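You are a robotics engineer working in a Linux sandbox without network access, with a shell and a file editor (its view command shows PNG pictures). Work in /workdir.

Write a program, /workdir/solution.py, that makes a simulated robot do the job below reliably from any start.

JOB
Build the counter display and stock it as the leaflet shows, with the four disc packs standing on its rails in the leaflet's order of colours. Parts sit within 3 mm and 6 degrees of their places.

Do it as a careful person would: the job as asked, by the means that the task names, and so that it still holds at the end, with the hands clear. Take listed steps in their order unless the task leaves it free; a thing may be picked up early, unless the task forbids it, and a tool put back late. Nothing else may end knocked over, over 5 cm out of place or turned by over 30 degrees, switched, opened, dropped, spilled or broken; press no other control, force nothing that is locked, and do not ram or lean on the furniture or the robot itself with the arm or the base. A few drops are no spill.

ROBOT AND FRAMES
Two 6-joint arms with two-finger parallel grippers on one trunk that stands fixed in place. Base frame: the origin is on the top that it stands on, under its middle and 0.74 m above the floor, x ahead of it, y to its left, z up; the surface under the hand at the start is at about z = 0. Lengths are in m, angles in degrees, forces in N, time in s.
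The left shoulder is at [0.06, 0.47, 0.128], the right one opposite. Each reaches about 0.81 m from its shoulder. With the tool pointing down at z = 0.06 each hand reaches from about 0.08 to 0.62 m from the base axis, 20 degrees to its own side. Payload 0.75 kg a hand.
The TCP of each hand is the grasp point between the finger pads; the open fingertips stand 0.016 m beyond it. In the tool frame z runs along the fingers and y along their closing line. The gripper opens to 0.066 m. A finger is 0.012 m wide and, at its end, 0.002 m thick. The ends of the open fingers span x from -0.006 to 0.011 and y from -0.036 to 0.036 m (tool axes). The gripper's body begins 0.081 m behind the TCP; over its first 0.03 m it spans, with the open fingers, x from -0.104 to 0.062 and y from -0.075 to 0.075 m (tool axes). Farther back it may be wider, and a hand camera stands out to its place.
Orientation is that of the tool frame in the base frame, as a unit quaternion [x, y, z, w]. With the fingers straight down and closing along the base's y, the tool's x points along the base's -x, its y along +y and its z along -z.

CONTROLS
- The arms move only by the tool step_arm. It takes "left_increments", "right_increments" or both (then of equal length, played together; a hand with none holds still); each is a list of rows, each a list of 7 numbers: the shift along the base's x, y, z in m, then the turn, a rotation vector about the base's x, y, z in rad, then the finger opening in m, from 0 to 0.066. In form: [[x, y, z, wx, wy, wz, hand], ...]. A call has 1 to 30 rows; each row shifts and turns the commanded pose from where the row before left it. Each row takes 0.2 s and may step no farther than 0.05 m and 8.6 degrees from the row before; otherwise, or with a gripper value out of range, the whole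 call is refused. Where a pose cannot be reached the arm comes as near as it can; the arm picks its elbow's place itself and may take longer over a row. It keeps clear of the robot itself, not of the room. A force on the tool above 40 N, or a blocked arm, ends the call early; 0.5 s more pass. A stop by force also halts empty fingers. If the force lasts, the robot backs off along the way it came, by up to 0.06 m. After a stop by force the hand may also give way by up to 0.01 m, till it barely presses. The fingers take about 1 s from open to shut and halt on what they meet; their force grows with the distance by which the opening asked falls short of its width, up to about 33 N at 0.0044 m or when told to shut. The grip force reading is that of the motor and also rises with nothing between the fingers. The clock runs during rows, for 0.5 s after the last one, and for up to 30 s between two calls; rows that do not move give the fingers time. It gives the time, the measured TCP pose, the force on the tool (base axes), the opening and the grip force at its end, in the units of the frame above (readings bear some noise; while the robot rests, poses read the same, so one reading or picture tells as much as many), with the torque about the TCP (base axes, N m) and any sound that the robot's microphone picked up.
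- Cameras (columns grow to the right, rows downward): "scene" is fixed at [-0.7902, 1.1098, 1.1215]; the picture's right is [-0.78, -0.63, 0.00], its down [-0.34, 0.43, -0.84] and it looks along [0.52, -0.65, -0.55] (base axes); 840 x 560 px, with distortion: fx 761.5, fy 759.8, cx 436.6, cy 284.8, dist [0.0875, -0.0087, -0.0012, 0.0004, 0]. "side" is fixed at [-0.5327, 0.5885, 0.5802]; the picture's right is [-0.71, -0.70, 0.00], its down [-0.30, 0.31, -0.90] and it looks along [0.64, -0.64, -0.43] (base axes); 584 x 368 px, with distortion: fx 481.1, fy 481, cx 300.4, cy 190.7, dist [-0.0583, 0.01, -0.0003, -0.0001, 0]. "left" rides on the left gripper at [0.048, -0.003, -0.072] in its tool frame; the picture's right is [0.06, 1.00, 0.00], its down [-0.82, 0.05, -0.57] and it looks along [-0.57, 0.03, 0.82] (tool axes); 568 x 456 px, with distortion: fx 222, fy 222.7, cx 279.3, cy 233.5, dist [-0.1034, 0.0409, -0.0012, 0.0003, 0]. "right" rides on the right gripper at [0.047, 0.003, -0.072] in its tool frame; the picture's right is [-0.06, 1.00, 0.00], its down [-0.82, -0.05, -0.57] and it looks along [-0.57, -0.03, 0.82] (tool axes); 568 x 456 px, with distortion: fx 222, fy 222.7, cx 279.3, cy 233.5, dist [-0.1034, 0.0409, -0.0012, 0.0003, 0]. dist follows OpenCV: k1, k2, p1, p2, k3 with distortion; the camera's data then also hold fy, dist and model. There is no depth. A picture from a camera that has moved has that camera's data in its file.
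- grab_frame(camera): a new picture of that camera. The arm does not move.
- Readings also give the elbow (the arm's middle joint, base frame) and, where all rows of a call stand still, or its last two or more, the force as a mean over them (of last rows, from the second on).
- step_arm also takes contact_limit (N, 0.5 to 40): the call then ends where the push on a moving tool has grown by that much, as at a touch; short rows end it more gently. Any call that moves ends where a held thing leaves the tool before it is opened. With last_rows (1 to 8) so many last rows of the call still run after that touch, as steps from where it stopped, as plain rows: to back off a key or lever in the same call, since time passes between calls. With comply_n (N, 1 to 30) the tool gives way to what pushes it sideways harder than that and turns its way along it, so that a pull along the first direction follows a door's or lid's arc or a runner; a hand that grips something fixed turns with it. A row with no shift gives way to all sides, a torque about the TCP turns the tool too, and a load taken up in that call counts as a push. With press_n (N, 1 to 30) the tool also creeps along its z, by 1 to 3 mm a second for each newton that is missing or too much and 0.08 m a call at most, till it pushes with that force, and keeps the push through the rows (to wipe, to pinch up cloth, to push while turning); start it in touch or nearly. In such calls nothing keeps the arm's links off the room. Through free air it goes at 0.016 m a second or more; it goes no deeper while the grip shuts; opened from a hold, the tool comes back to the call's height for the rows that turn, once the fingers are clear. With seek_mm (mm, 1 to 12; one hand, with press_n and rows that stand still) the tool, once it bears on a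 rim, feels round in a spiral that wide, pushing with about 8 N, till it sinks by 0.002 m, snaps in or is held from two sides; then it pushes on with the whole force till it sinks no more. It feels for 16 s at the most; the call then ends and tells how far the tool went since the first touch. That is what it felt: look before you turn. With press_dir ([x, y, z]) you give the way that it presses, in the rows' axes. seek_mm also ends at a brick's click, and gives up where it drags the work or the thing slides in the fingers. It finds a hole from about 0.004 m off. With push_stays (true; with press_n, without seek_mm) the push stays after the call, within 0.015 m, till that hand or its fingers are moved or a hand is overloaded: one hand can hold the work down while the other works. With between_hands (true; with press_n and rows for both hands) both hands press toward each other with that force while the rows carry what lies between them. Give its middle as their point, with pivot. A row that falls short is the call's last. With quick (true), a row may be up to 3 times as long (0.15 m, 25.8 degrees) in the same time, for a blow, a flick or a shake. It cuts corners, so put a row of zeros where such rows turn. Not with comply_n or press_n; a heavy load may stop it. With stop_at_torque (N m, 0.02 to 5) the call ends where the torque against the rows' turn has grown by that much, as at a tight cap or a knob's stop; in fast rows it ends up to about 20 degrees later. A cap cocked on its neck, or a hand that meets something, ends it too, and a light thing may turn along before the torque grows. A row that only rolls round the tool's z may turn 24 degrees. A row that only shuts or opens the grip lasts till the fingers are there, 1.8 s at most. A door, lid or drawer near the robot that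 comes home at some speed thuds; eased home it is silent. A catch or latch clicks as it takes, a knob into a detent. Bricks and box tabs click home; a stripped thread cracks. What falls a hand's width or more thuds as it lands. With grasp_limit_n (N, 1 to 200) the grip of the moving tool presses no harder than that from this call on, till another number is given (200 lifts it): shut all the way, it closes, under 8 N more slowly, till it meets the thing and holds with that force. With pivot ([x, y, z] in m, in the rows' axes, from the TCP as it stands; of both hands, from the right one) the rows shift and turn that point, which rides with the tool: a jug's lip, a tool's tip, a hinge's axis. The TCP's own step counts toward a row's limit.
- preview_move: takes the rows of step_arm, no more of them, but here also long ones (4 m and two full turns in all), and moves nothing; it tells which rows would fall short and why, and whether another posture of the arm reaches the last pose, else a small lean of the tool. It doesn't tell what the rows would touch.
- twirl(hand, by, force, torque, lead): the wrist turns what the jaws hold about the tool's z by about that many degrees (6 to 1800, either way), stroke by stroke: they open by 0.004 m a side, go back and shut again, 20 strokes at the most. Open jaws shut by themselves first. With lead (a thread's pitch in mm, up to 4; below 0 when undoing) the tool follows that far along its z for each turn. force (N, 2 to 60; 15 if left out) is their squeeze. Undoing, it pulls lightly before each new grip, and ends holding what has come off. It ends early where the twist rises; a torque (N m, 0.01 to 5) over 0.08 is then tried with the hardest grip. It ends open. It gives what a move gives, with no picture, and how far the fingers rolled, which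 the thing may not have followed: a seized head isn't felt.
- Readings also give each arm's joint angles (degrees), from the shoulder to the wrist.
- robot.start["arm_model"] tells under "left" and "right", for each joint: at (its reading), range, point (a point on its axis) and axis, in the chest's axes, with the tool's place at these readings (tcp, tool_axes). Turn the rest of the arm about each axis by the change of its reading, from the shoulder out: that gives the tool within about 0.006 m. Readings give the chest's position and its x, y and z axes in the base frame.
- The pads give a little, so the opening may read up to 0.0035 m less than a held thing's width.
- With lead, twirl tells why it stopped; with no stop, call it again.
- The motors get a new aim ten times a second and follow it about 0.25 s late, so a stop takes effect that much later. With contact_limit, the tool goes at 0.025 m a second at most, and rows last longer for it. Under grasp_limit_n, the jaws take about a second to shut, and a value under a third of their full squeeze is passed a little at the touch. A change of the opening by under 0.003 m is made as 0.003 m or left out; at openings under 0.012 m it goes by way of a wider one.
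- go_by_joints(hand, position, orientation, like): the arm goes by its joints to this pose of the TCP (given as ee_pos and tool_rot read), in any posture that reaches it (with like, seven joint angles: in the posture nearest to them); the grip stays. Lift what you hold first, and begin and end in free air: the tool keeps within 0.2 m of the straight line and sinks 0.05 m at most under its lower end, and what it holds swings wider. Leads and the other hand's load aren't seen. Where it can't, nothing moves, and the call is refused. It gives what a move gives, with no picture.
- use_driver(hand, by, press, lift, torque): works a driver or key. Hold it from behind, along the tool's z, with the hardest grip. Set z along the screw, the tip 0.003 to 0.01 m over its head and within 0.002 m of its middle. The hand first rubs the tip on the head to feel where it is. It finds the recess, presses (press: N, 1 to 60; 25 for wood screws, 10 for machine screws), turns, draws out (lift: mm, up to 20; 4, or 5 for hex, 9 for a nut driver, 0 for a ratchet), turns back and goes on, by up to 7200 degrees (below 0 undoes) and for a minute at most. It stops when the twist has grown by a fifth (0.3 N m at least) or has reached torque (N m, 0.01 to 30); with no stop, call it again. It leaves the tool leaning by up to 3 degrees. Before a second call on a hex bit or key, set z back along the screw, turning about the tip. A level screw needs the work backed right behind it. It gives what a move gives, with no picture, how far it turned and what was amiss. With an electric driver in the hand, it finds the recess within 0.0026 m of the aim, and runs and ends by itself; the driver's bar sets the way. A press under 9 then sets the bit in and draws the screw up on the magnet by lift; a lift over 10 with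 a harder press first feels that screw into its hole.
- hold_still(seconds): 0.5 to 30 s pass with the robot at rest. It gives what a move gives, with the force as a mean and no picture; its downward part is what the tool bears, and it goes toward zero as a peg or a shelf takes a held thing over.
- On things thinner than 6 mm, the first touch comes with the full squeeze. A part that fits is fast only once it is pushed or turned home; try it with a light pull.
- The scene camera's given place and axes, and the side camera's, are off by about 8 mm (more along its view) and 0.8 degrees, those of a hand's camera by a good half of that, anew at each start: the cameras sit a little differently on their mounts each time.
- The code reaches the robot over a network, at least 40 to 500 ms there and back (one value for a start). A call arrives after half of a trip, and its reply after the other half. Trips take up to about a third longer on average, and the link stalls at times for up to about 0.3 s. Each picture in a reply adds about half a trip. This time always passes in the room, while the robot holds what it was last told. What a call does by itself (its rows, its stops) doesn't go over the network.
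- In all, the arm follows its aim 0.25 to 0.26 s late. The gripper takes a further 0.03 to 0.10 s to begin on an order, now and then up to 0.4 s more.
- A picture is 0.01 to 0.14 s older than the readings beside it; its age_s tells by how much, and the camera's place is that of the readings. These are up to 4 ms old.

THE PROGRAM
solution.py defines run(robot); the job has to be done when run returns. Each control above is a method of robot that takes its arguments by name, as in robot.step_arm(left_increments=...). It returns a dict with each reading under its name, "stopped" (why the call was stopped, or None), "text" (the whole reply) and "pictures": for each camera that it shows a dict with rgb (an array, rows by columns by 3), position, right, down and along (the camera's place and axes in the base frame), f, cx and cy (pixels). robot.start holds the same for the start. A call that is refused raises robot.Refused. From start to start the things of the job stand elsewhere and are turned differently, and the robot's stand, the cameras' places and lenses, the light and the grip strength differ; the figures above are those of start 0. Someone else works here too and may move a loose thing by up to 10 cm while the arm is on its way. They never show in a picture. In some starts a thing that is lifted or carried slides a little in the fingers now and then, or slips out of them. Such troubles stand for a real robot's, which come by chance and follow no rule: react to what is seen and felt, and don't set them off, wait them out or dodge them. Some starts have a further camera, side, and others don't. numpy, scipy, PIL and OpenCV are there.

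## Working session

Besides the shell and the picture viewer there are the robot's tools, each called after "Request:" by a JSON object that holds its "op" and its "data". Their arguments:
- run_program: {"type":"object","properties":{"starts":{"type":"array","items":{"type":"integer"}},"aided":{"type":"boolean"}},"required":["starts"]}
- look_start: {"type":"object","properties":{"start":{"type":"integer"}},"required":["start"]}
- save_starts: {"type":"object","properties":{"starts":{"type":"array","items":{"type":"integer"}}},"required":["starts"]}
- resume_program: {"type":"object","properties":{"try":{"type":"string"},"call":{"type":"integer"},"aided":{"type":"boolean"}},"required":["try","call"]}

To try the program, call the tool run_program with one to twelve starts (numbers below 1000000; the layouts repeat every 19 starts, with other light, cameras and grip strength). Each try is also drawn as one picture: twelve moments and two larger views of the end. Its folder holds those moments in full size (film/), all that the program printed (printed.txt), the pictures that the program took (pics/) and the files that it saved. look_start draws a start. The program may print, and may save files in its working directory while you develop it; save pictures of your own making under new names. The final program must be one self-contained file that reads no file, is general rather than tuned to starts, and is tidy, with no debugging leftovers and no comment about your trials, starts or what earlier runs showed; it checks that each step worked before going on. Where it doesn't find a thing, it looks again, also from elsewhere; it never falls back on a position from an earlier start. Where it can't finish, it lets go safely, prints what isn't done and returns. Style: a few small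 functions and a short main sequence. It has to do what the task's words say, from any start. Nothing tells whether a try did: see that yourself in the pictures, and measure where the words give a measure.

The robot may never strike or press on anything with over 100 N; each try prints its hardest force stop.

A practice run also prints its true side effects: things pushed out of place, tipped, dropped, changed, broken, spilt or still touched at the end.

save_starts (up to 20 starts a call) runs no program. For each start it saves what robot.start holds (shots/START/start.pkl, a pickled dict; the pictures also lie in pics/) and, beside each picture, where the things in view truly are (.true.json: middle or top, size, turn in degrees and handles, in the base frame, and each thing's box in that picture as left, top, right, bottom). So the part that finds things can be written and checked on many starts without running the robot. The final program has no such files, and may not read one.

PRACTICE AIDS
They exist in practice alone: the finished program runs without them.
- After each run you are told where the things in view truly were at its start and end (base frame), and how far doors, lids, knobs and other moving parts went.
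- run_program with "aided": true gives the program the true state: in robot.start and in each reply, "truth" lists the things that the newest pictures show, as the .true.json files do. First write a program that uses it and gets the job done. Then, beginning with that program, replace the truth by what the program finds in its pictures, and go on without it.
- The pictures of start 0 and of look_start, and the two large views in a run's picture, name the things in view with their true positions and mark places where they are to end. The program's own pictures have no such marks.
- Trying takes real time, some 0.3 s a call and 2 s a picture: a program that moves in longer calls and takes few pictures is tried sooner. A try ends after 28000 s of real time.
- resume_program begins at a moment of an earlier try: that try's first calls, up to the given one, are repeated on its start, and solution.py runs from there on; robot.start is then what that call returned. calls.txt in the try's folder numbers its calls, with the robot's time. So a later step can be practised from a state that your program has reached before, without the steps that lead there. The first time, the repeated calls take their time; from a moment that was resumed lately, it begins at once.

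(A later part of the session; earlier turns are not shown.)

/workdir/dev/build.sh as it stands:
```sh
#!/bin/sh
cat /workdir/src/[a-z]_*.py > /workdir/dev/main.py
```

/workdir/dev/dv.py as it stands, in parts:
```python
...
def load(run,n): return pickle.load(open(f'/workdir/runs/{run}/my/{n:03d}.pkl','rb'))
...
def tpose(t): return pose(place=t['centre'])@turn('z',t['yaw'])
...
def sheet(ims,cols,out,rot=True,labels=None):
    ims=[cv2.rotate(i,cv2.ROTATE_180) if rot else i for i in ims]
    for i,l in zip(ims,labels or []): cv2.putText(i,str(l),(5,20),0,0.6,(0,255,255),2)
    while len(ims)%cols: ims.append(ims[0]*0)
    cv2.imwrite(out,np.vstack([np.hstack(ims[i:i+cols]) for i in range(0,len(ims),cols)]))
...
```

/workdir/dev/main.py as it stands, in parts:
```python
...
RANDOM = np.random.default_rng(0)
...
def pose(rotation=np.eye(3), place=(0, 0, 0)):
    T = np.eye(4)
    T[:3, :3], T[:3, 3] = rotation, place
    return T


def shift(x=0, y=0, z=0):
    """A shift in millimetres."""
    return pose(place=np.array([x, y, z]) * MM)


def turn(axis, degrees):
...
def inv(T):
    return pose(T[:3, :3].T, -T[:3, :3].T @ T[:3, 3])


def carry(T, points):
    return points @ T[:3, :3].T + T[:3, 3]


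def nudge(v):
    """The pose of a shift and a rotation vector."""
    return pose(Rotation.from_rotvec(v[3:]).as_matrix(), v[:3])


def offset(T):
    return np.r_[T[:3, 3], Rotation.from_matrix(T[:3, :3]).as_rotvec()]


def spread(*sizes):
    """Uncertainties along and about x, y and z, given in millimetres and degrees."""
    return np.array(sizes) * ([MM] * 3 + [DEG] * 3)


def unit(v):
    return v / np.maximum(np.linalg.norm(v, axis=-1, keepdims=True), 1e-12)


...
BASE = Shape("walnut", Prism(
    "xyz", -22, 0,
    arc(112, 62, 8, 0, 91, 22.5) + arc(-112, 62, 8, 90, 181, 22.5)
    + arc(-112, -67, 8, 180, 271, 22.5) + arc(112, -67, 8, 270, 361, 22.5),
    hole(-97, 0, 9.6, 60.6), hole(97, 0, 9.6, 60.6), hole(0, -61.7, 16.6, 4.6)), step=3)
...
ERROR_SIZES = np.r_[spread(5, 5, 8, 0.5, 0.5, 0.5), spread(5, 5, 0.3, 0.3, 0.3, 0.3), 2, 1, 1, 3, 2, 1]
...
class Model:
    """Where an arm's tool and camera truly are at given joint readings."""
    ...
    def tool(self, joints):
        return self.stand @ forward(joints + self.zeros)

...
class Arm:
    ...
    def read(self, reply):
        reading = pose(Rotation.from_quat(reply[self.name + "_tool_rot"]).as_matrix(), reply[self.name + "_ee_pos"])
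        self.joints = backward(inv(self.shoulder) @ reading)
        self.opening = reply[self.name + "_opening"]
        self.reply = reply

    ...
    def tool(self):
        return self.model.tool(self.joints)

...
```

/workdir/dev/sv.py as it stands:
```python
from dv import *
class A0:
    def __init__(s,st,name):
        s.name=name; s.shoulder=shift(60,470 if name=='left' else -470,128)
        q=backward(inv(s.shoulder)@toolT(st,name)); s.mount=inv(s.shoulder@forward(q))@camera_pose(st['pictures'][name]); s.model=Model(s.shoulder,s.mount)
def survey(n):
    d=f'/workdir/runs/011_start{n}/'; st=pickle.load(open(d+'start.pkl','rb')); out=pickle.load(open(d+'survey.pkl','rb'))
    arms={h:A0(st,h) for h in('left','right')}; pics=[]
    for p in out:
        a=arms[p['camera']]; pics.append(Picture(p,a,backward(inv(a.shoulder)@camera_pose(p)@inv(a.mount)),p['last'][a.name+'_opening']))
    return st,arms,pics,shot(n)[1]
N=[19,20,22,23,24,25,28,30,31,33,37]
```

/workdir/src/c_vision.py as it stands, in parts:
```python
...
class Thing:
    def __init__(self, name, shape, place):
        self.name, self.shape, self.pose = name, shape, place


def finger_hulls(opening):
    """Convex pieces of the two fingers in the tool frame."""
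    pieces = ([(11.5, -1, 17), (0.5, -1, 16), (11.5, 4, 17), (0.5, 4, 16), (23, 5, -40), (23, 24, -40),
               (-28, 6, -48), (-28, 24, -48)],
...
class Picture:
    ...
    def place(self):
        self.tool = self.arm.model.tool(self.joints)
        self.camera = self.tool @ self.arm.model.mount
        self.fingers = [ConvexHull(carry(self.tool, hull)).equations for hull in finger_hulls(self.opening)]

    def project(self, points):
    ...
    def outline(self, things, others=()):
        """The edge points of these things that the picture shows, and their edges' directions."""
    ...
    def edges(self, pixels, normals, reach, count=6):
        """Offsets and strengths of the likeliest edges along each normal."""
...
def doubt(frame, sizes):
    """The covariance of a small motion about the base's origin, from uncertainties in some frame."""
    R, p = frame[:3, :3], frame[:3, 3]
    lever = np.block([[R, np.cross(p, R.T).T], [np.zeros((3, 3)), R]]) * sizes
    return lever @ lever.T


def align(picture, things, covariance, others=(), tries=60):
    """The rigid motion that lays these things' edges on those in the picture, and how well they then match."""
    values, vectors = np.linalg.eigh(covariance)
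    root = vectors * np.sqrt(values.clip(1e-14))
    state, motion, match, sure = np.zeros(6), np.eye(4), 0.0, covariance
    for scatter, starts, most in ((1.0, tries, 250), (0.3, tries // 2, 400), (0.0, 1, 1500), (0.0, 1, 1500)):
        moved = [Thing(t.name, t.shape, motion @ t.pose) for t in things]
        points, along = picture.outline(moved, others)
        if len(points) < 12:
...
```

View /workdir/v/a.png

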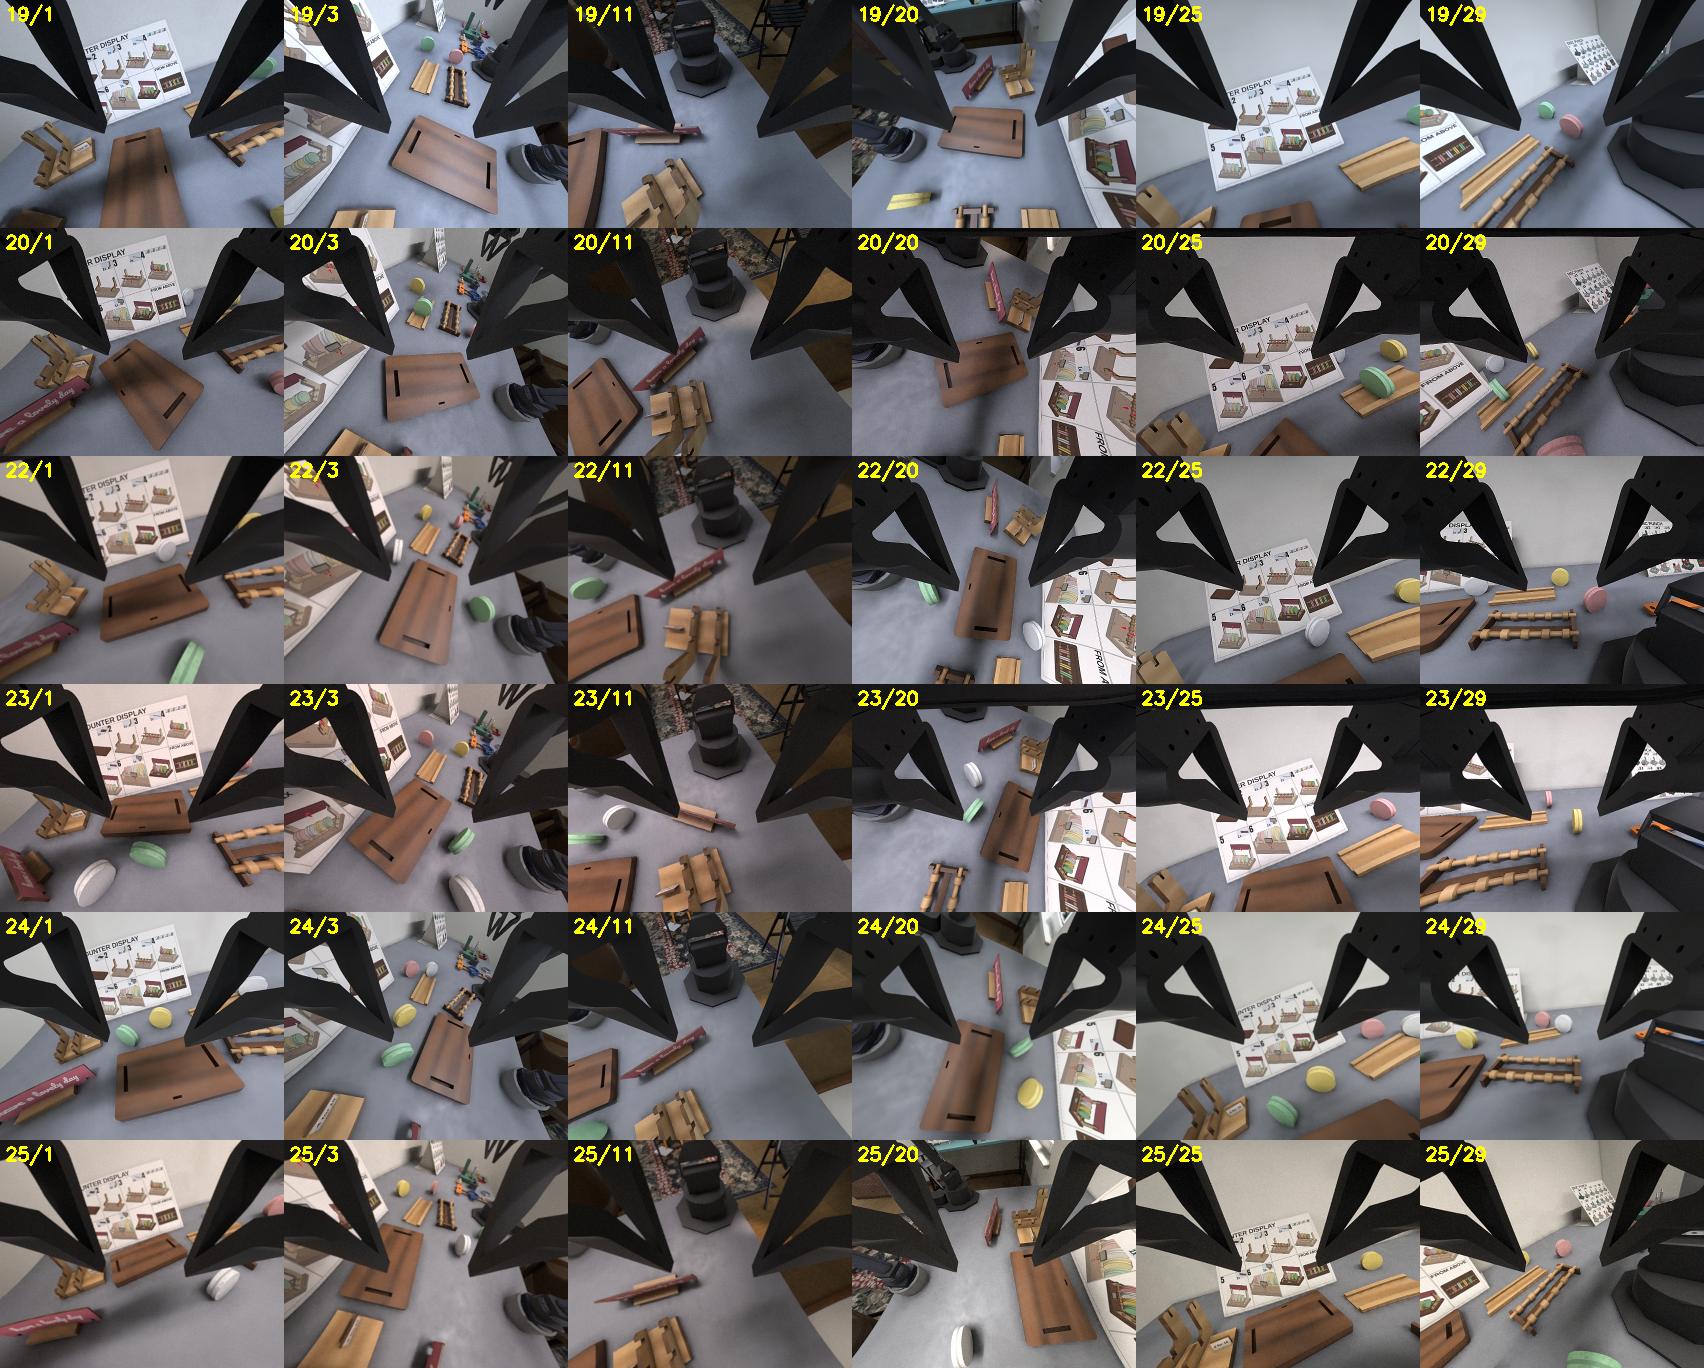

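View /workdir/v/b.png

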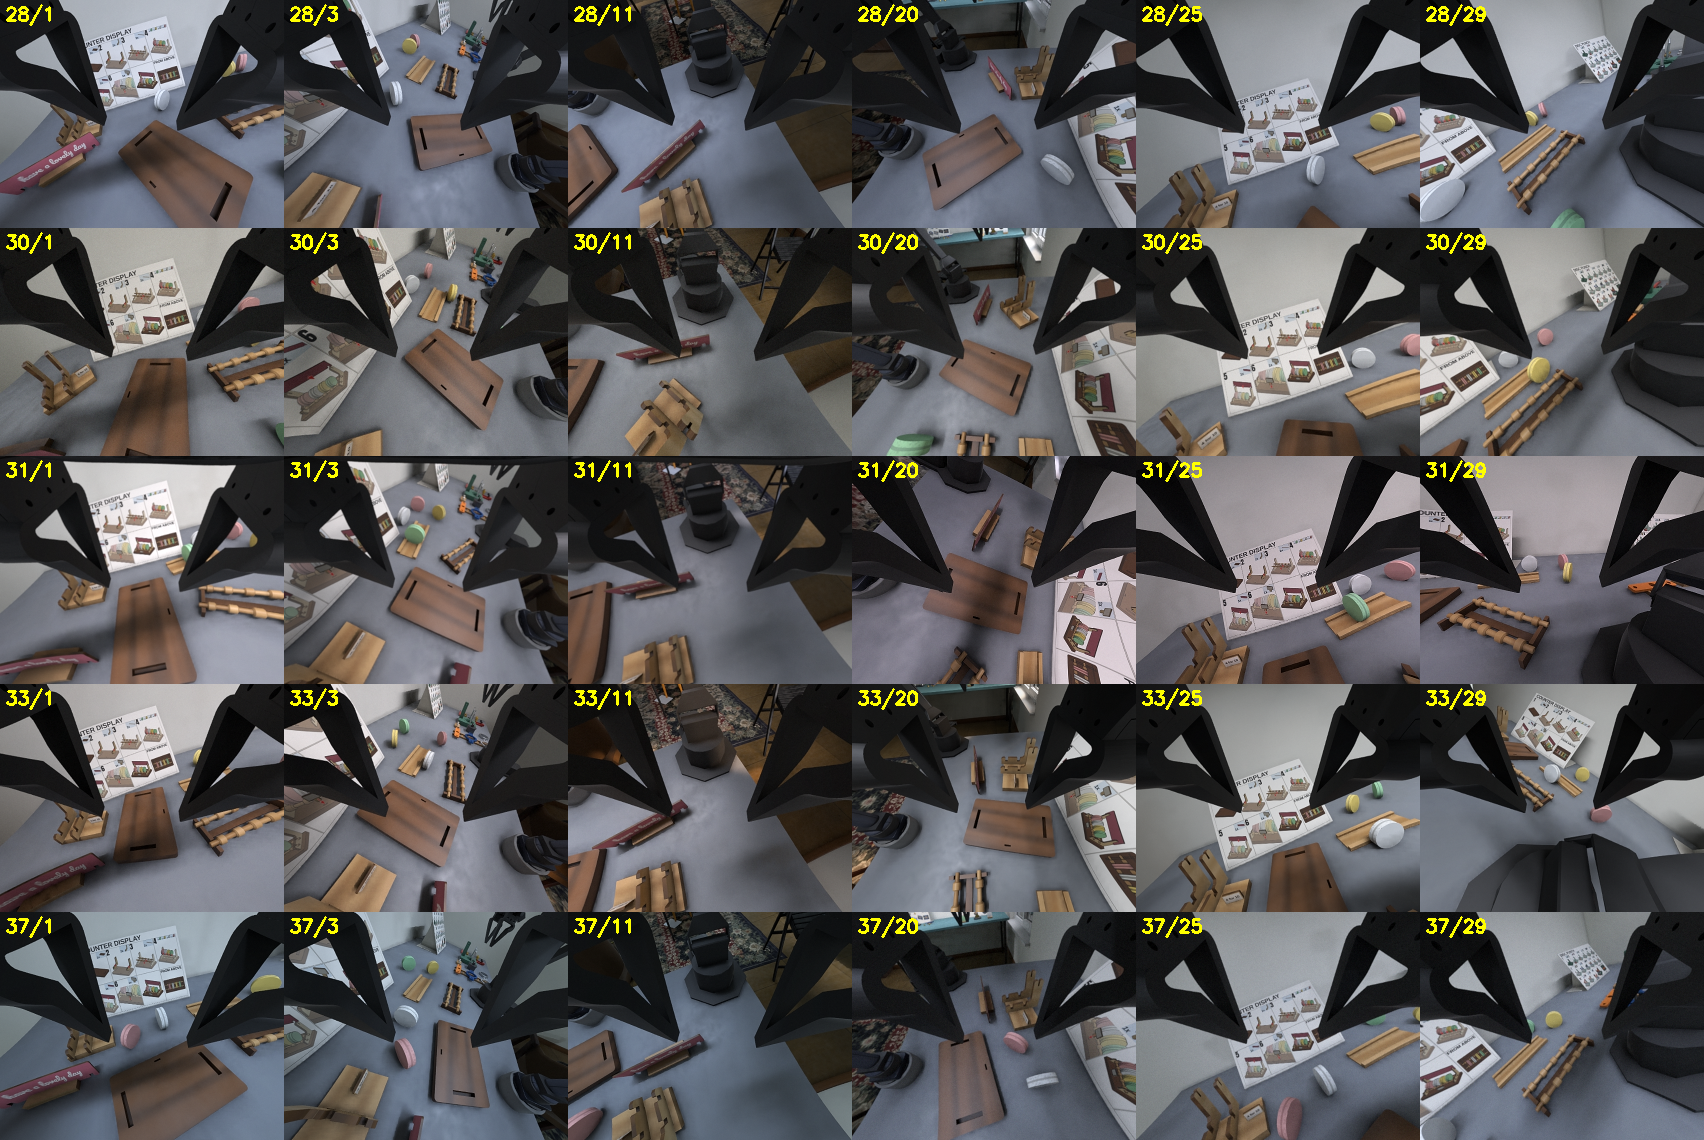

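```bash
cd /workdir
python - <<'EOF'
s=open('/workdir/src/c_vision.py').read()
i=s.index('def align(')
s=s[:i]+'''def edge_terms(picture, things, others, most):
    """Edge points in a picture: their pixels, their normals, and how a small motion moves them along these."""
    points, along = picture.outline(things, others)
    pick = RANDOM.permutation(len(points))[:most]
    points, along = points[pick], along[pick]
    pixels = picture.project(points)
    rates = np.stack([picture.project(points + 1e-5 * e) - pixels for e in np.eye(3)], 2) / 1e-5
    normals = unit(np.einsum("nij,nj->ni", rates, along))[:, ::-1] * [1, -1]
    pull = np.einsum("ni,nij->nj", normals, rates)
    return pixels, normals, np.c_[pull, np.cross(points, pull)]


def align(pictures, things, covariance, others=(), tries=60):
    """The rigid motion that lays these things' edges on those in the pictures, their match, and its covariance."""
    values, vectors = np.linalg.eigh(covariance)
    root = vectors * np.sqrt(values.clip(1e-14))
    state, motion, match, sure = np.zeros(6), np.eye(4), 0.0, covariance
    for scatter, starts, most in ((1.0, tries, 300), (0.3, tries // 2, 450), (0.0, 1, 1500), (0.0, 1, 1500)):
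        moved = [Thing(t.name, t.shape, motion @ t.pose) for t in things]
        terms = [(p, *edge_terms(p, moved, others, most // len(pictures))) for p in pictures]
        J = np.vstack([term[3] for term in terms]) @ root
        if len(J) < 12:
            return motion, 0.0, covariance
        reach = min(3 + 2.5 * scatter * np.percentile(np.linalg.norm(J, axis=1), 90), 60)
        where, strength = np.hstack([p.edges(pixels, normals, reach) for p, pixels, normals, _ in terms if len(pixels)])
        steps = scatter * RANDOM.normal(size=(starts, 6)) * np.linspace(0, 1.5, starts)[:, None] ** 0.5
        share = min(1.0, 60 * len(pictures) / len(J))
        for width in np.geomspace(max(reach / 8, 1.0), 1.0 if scatter else 0.6, 8):
            miss = where - (steps @ J.T)[..., None]
            near = strength * np.exp(-0.5 * (miss / width) ** 2)
            near *= share / (near.sum(2, keepdims=True) + 0.2) / width ** 2
            normal = (J.T * near.sum(2)[:, None]) @ J + np.eye(6)
            steps += np.linalg.solve(normal, ((near * miss).sum(2) @ J - steps - state)[..., None])[..., 0]
        miss = where - (steps @ J.T)[..., None]
        matches = (strength * np.exp(-0.5 * (miss / (1.2 if scatter else 0.8)) ** 2)).max(2).mean(1)
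        best = np.argmax(matches - 0.003 * ((steps + state) ** 2).sum(1))
        state, match, sure = state + steps[best], matches[best], root @ np.linalg.inv(normal[best]) @ root.T
        step, middle = root @ steps[best], moved[0].middle
        motion = pose(place=middle + step[:3] + np.cross(step[3:], middle)) @ nudge(np.r_[0, 0, 0, step[3:]]) \\
            @ pose(place=-middle) @ motion
    return motion, match, sure
'''
s=s.replace('''        self.name, self.shape, self.pose = name, shape, place
''','''        self.name, self.shape, self.pose = name, shape, place

    @property
    def middle(self):
        return carry(self.pose, (self.shape.low + self.shape.high) / 2)
''')
open('/workdir/src/c_vision.py','w').write(s)
EOF
cat > src/f_calib.py <<'EOF'


# ---------------------------------------------------------------- calibration

def fit_arms(arms, base, sightings):
    """Fits the arms' errors and the base's place to sightings of the base."""
    first = base.pose

    def apply(values):
        for arm, errors in zip(arms, values[3:].reshape(-1, 18)):
            arm.model = Model(arm.shoulder, arm.mount, errors * ERROR_SIZES)
        base.pose = first @ shift(*values[:2]) @ turn("z", values[2])

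    def misses(values):
        apply(values)
        return np.concatenate([values[3:]] + [
            weight @ offset(camera @ inv(p.arm.model.tool(p.joints) @ p.arm.model.mount) @ base.pose @ inv(seen))
            for p, camera, seen, weight in sightings])

    values = np.zeros(3 + 18 * len(arms))
    for loss in ("soft_l1", "cauchy"):
        values = least_squares(misses, values, loss=loss, f_scale=2.0, max_nfev=30).x
    return np.abs(misses(values)[18 * len(arms):]).reshape(-1, 6).max(1)


def sight(picture, base, slack):
    """Where a picture shows the base, how well it matches there, and the weight that this deserves."""
    covariance = doubt(picture.camera, slack * spread(8, 8, 8, 3, 3, 3)) + doubt(base.pose, slack * spread(12, 12, 1, 0, 0, 5))
    motion, match, sure = align([picture], [base], covariance, tries=int(20 + 180 * slack))
    weight = np.linalg.cholesky(np.linalg.inv(sure + doubt(picture.camera, spread(0.2, 0.2, 0.2, 0.08, 0.08, 0.08)))).T
    return match, (picture, picture.camera, motion @ base.pose, weight)


def calibrate(arms, base, pictures):
    """Returns whether the pictures agree on the base once the arms' errors are allowed for."""
    for slack in (1.0, 0.3, 0.1):
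        if slack == 0.3:
            ways = [Thing(base.name, base.shape, base.pose @ T) for T in (np.eye(4), shift(y=-5) @ turn("z", 180))]
            base.pose = max(ways, key=lambda way: sum(sight(p, way, slack)[0] for p in pictures)).pose
        found = [sight(p, base, slack) for p in pictures]
        sightings = [sighting for match, sighting in found if match > 0.5]
        misses = fit_arms(arms, base, sightings)
        print(slack, np.round([m for m, _ in found], 2), misses.round(1))
        for picture in pictures:
            picture.place()
    return all(sum(s[0].arm is arm and miss < 4 for s, miss in zip(sightings, misses)) >= 5 for arm in arms)
EOF
dev/build.sh; cd dev; cat > t5.py <<'EOF'
from sv import *
for n in map(int,sys.argv[1:]):
    st,arms,pics,tr=survey(n); t0=time.time()
    B=tpose([t for t in tr if t['name']=='display base'][0])@shift(0,2.5,11)
    base=Thing('base',BASE,B@shift(10,-10)@turn('z',184))
    ok=calibrate(list(arms.values()),base,pics[:7]+pics[17:24])
    print(n,ok,(offset(inv(B)@base.pose)/spread(1,1,1,1,1,1)).round(1),time.time()-t0)
    pickle.dump(({h:a.model for h,a in arms.items()},base.pose),open(f'/workdir/v/m{n}.pkl','wb'))
EOF
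export OMP_NUM_THREADS=1 OPENBLAS_NUM_THREADS=1; python t5.py 19 20 22 23 24 25 > /tmp/a & python t5.py 28 30 31 33 37 > /tmp/b; wait; cat /tmp/a /tmp/b
```

```text
1.0 [0.77 0.85 0.78 0.83 0.76 0.8  0.8  0.8  0.78 0.8  0.88 0.75 0.81 0.8 ] [0.7 0.5 0.9 0.6 0.6 0.4 1.1 0.6 0.3 1.3 1.3 0.7 0.5 0.7]
0.3 [0.89 0.94 0.85 0.92 0.83 0.87 0.88 0.87 0.86 0.87 0.92 0.82 0.87 0.87] [0.6 0.3 0.6 0.6 0.5 0.5 1.2 0.6 0.5 0.9 0.9 0.6 0.4 0.6]
0.1 [0.89 0.94 0.85 0.93 0.83 0.87 0.87 0.87 0.86 0.86 0.92 0.82 0.87 0.87] [0.6 0.3 0.4 0.5 0.4 0.4 1.1 0.5 0.4 0.8 0.9 0.6 0.4 0.6]
19 True [-3.5  2.6  0.   0.   0.   0.2] 7.204147815704346
1.0 [0.78 0.83 0.76 0.81 0.82 0.76 0.76 0.74 0.78 0.8  0.82 0.81 0.83 0.73] [0.9 0.6 0.7 0.5 1.  0.8 1.1 0.4 0.5 1.1 1.  3.2 0.5 0.5]
0.3 [0.89 0.89 0.81 0.9  0.87 0.84 0.86 0.84 0.86 0.89 0.89 0.88 0.92 0.85] [0.9 0.5 0.4 0.4 1.  0.7 0.6 0.4 0.5 1.  0.9 3.2 0.5 0.4]
0.1 [0.89 0.89 0.81 0.9  0.86 0.84 0.86 0.84 0.86 0.89 0.89 0.87 0.92 0.85] [0.9 0.5 0.4 0.4 1.  0.6 0.3 0.4 0.3 0.6 0.8 3.2 0.4 0.2]
20 True [ 1.3 -1.3  0.   0.   0.  -0.5] 7.803349018096924
1.0 [0.73 0.73 0.72 0.75 0.74 0.73 0.69 0.84 0.82 0.84 0.82 0.81 0.81 0.79] [0.7 0.4 1.3 1.  1.5 0.8 0.4 0.5 0.5 0.2 0.6 0.8 0.6 0.7]
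0.3 [0.81 0.78 0.77 0.84 0.79 0.78 0.76 0.94 0.91 0.9  0.89 0.88 0.89 0.89] [0.7 0.4 1.1 0.7 1.3 0.7 0.4 0.5 0.5 0.3 0.5 0.7 0.7 0.6]
0.1 [0.81 0.78 0.77 0.84 0.79 0.78 0.76 0.94 0.91 0.9  0.89 0.87 0.89 0.89] [0.6 0.3 1.  0.5 1.  0.7 0.3 0.5 0.5 0.3 0.4 0.4 0.7 0.5]
22 True [ 1.5 -2.4  0.   0.   0.   0.3] 8.23841905593872
1.0 [0.81 0.73 0.73 0.8  0.8  0.77 0.84 0.8  0.8  0.85 0.75 0.84 0.81 0.79] [0.4 1.2 0.9 0.7 0.9 0.9 0.9 0.4 0.7 0.6 0.5 1.6 1.  0.8]
0.3 [0.92 0.82 0.79 0.87 0.88 0.83 0.93 0.91 0.89 0.88 0.8  0.89 0.9  0.86] [0.3 0.7 0.8 0.7 0.9 0.7 0.7 0.4 0.7 0.6 0.5 1.1 1.  0.7]
0.1 [0.92 0.82 0.79 0.86 0.88 0.83 0.93 0.91 0.89 0.88 0.8  0.88 0.89 0.86] [0.3 0.5 0.8 0.7 0.7 0.6 0.7 0.4 0.6 0.5 0.4 0.6 0.9 0.7]
23 True [ 0.8 -2.5  0.   0.   0.  -0.4] 8.051826000213623
1.0 [0.83 0.82 0.84 0.83 0.84 0.78 0.79 0.72 0.71 0.83 0.73 0.75 0.74 0.75] [1.  0.5 1.5 1.7 0.9 0.5 0.7 1.1 0.9 0.3 0.4 0.8 0.4 0.8]
0.3 [0.92 0.89 0.9  0.89 0.9  0.87 0.89 0.8  0.82 0.9  0.79 0.81 0.82 0.85] [1.  0.6 1.5 1.5 0.9 0.5 0.7 1.1 0.5 0.3 0.5 0.7 0.4 0.6]
0.1 [0.92 0.89 0.89 0.88 0.9  0.87 0.89 0.8  0.82 0.9  0.79 0.81 0.82 0.85] [0.9 0.4 1.1 0.7 0.9 0.5 0.6 0.9 0.3 0.3 0.2 0.4 0.4 0.6]
24 True [-1.9  3.5  0.   0.   0.   0.4] 7.13241171836853
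1.0 [0.82 0.71 0.76 0.7  0.74 0.77 0.71 0.71 0.81 0.76 0.79 0.77 0.84 0.81] [0.9 1.1 1.  0.9 1.  0.5 0.8 0.3 0.6 0.3 1.2 0.8 0.5 0.5]
0.3 [0.88 0.74 0.8  0.77 0.79 0.84 0.77 0.77 0.89 0.83 0.88 0.82 0.89 0.88] [0.8 0.8 1.  0.9 0.8 0.4 0.8 0.3 0.5 0.3 0.4 0.4 0.5 0.4]
0.1 [0.88 0.74 0.79 0.77 0.79 0.84 0.76 0.77 0.89 0.83 0.88 0.82 0.89 0.88] [0.5 0.8 0.9 0.9 0.5 0.3 0.8 0.3 0.5 0.3 0.4 0.4 0.5 0.4]
25 True [-1.1  3.3  0.   0.   0.  -0.8] 7.330813407897949
1.0 [0.69 0.78 0.76 0.7  0.76 0.86 0.78 0.76 0.79 0.78 0.79 0.81 0.79 0.77] [0.3 0.7 0.9 1.  1.3 0.6 0.4 0.4 0.5 0.6 0.3 0.2 0.5 0.5]
0.3 [0.76 0.87 0.81 0.79 0.85 0.9  0.86 0.85 0.89 0.84 0.87 0.87 0.86 0.85] [0.4 0.8 0.9 0.9 1.1 0.6 0.3 0.3 0.3 0.5 0.4 0.2 0.5 0.5]
0.1 [0.76 0.87 0.81 0.79 0.84 0.9  0.86 0.85 0.89 0.84 0.87 0.87 0.86 0.85] [0.3 0.7 0.8 0.8 0.7 0.5 0.3 0.3 0.2 0.5 0.4 0.2 0.5 0.4]
28 True [ 2.3 -1.4  0.   0.   0.  -0.3] 6.9508116245269775
1.0 [0.74 0.82 0.71 0.82 0.49 0.76 0.77 0.75 0.75 0.79 0.75 0.73 0.76 0.74] [1.1 3.4 1.1 1.7 0.9 0.7 0.8 0.5 1.2 0.6 0.4 0.3 0.5]
0.3 [0.86 0.91 0.76 0.86 0.82 0.88 0.84 0.83 0.86 0.86 0.88 0.8  0.82 0.81] [1.1 0.9 0.8 1.2 0.8 1.  1.1 0.8 0.3 0.9 0.5 0.4 0.3 0.5]
0.1 [0.86 0.91 0.76 0.85 0.82 0.88 0.84 0.83 0.86 0.85 0.88 0.8  0.82 0.81] [1.  0.9 0.6 1.1 0.8 0.9 1.  0.7 0.2 0.8 0.5 0.4 0.3 0.5]
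30 True [ 0.9 -3.9  0.   0.   0.  -0.2] 7.298243522644043
1.0 [0.73 0.76 0.76 0.78 0.69 0.77 0.73 0.77 0.81 0.82 0.83 0.81 0.79 0.8 ] [0.6 0.5 1.1 0.7 0.5 0.7 0.2 0.5 0.4 1.1 0.5 1.5 0.5 0.2]
0.3 [0.82 0.84 0.82 0.86 0.75 0.86 0.79 0.85 0.88 0.88 0.9  0.87 0.86 0.87] [0.7 0.5 1.1 0.8 0.5 0.7 0.2 0.4 0.4 0.9 0.6 1.1 0.4 0.2]
0.1 [0.82 0.83 0.81 0.86 0.75 0.86 0.79 0.85 0.88 0.88 0.9  0.87 0.86 0.87] [0.7 0.4 1.  0.7 0.5 0.7 0.2 0.4 0.4 0.6 0.6 0.7 0.4 0.1]
31 True [0.8 2.7 0.  0.  0.  0.2] 7.248459100723267
1.0 [0.8  0.77 0.82 0.8  0.79 0.8  0.81 0.78 0.83 0.8  0.79 0.79 0.82 0.79] [0.6 1.3 1.1 0.7 0.5 1.1 0.8 0.5 0.2 0.8 0.5 1.1 0.6 0.4]
0.3 [0.87 0.85 0.88 0.86 0.85 0.88 0.88 0.86 0.92 0.87 0.85 0.85 0.92 0.89] [0.5 1.3 0.7 0.6 0.4 1.1 0.7 0.4 0.1 0.7 0.4 1.2 0.7 0.3]
0.1 [0.87 0.85 0.88 0.86 0.84 0.88 0.88 0.86 0.92 0.87 0.85 0.85 0.91 0.89] [0.4 1.  0.6 0.3 0.3 1.  0.7 0.4 0.1 0.7 0.3 0.9 0.6 0.2]
33 True [-0.6  0.7  0.   0.   0.  -0.3] 7.733844041824341
1.0 [0.8  0.78 0.8  0.79 0.79 0.82 0.84 0.76 0.77 0.78 0.77 0.78 0.76 0.86] [0.8 0.7 0.4 1.1 1.1 0.8 0.6 1.3 0.9 0.8 0.7 0.5 0.6 0.6]
0.3 [0.85 0.87 0.88 0.85 0.85 0.86 0.88 0.82 0.87 0.86 0.87 0.88 0.81 0.9 ] [0.7 0.7 0.5 0.8 1.  0.7 0.4 0.6 0.8 0.7 0.6 0.6 0.5 0.6]
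0.1 [0.85 0.87 0.88 0.84 0.84 0.86 0.88 0.82 0.87 0.87 0.86 0.88 0.81 0.89] [0.7 0.5 0.3 0.6 1.  0.4 0.3 0.6 0.7 0.6 0.6 0.5 0.5 0.5]
37 True [-0.2 -3.6  0.   0.   0.   0.4] 7.269407510757446
```

```bash
cd /workdir/dev && cat >> sv.py <<'EOF'
KIND={'display base':('base',BASE,(0,2.5,11)),'display side':('side',SIDE,(0,-5,-48.5)),'price tag':('tag',TAG,(0,0,-5.5)),'header sign':('sign',SIGN,(0,0,-30)),
 'beaded rail':('rail',RAIL,(0,0,0)),'disc pack':('disc',DISC,(0,0,0)),'parts rack':('rack',RACK,(0,0,10)),'sign rest':('sign rest',SIGN_REST,(0,0,-8)),
 'rail rest':('rail rest',RAIL_REST,(0,0,-11)),'pack rest':('pack rest',PACK_REST,(0,0,-6.5))}
def truth_things(tr,G=np.eye(4)):
    out=[]
    for t in tr:
        if t['name'] in KIND:
            nm,sh,o=KIND[t['name']]; out.append(Thing(nm,sh,G@tpose(t)@shift(*o))); out[-1].t=t
        elif t['name']=='leaflet':
            out.append(Thing('leaflet',LEAFLET,G@tpose(t)@shift(0,-96.5,-132.5)@turn('x',-27))); out[-1].t=t
    return out
def calsurvey(n):
    st,arms,pics,tr=survey(n); ms,B=pickle.load(open(f'/workdir/v/m{n}.pkl','rb'))
    for h in arms: arms[h].model=ms[h]
    for p in pics: p.place()
    B0=tpose([t for t in tr if t['name']=='display base'][0])@shift(0,2.5,11)
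    return st,arms,pics,truth_things(tr,pose(place=B[:3,3]-B0[:3,3]))
def crop(pic,things,others=(),size=330,pad=1.25,dots=True):
    px=pic.project(np.vstack([carry(t.pose,t.shape.points) for t in things])); c=(px.min(0)+px.max(0))/2; r=(px.max(0)-px.min(0)).max()/2*pad; s=size/2/r
    M=np.array([[s,0,size/2-s*c[0]],[0,s,size/2-s*c[1]]])
    im=cv2.warpAffine((255*(pic.rgb[...,::-1]/255)**.7).astype(np.uint8),M,(size,size),flags=cv2.INTER_CUBIC)
    if dots:
      for u in pic.project(pic.outline(things,others)[0]): cv2.circle(im,tuple(((M@[*u,1])*16).astype(int).tolist()),9,(255,0,0),-1,cv2.LINE_AA,4)
    return im
def bestpics(pics,th,others,k):
    sc=[len(p.outline(th,others)[0])/np.linalg.norm(p.camera[:3,3]-th[0].middle)**1.0 for p in pics]
    return [pics[i] for i in np.argsort(sc)[::-1][:k]]
EOF
cat > t6.py <<'EOF'
from sv import *
ims=[]
for n in (19,33):
  st,arms,pics,T=calsurvey(n)
  for names in (('rack','side','tag'),('sign','sign rest'),('rail','rail rest'),('pack rest',),('leaflet',)):
    th=[t for t in T if t.name in names]; o=[t for t in T if t not in th]
    P=bestpics(pics,th,o,5)
    for t in th:
        m,match,_=align(P,[t],doubt(t.pose,spread(2,2,1,1,1,1)),[u for u in T if u is not t]); print(n,t.name,round(match,2),(offset(inv(t.pose)@m@t.pose)/spread(1,1,1,1,1,1)).round(1)); t.pose=m@t.pose
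    ims+=[crop(p,th,o,400,1.1) for p in P[:2]]
sheet(ims,5,'/workdir/v/a.png')
EOF
python t6.py
```

```text
19 side 0.77 [-0.5 -0.9 -0.8 -0.1  0.   0.4]
19 side 0.75 [ 0.2 -1.3 -0.6 -0.1  0.   0.4]
19 tag 0.79 [ 1.2 -0.9  0.6  0.7 -1.5 -0.3]
19 rack 0.83 [-0.8 -0.9 -0.2 -0.3 -0.2  0.4]
19 sign 0.78 [ 0.  -0.8 -0.1 -0.  -0.   0.1]
19 sign rest 0.82 [ 0.4 -0.7  0.  -0.5 -0.2  0.1]
19 rail 0.7 [ 0.5 -0.2  0.5 -0.  -0.2 -0.3]
19 rail 0.67 [ 0.2 -0.2  0.5 -0.1 -0.1 -0.4]
19 rail rest 0.67 [ 0.9  0.1  0.3  0.2 -0.2 -0.4]
19 pack rest 0.79 [ 0.3 -0.3 -0.8  0.   0.   0. ]
19 leaflet 0.8 [-1.2 -2.8  3.7 -2.2 -0.2  0. ]
33 side 0.68 [ 0.5  1.  -0.6  0.4  0.1  0. ]
33 side 0.63 [-0.6  1.  -0.7 -0.2 -0.1  0.1]
33 tag 0.74 [ 0.4  1.7  0.1  3.1 -1.2 -0.2]
33 rack 0.85 [-0.8  0.3  1.1 -0.2 -0.1 -0. ]
33 sign 0.8 [ 0.5 -0.   0.7 -0.1 -0.2  0.1]
33 sign rest 0.72 [ 0.4  0.1  0.6 -0.1 -0.1  0.1]
33 rail 0.74 [ 0.3  0.7  0.9 -0.  -0.4  0.1]
33 rail 0.72 [ 0.8  0.6  0.6  0.  -0.4 -0.1]
33 rail rest 0.71 [ 0.9  0.8  0.4  0.4 -0.2  0.2]
33 pack rest 0.79 [-0.4  1.  -1.2  0.3  0.3 -0. ]
33 leaflet 0.8 [-1.3 -1.8  4.3 -2.3 -0.1 -0.1]
```

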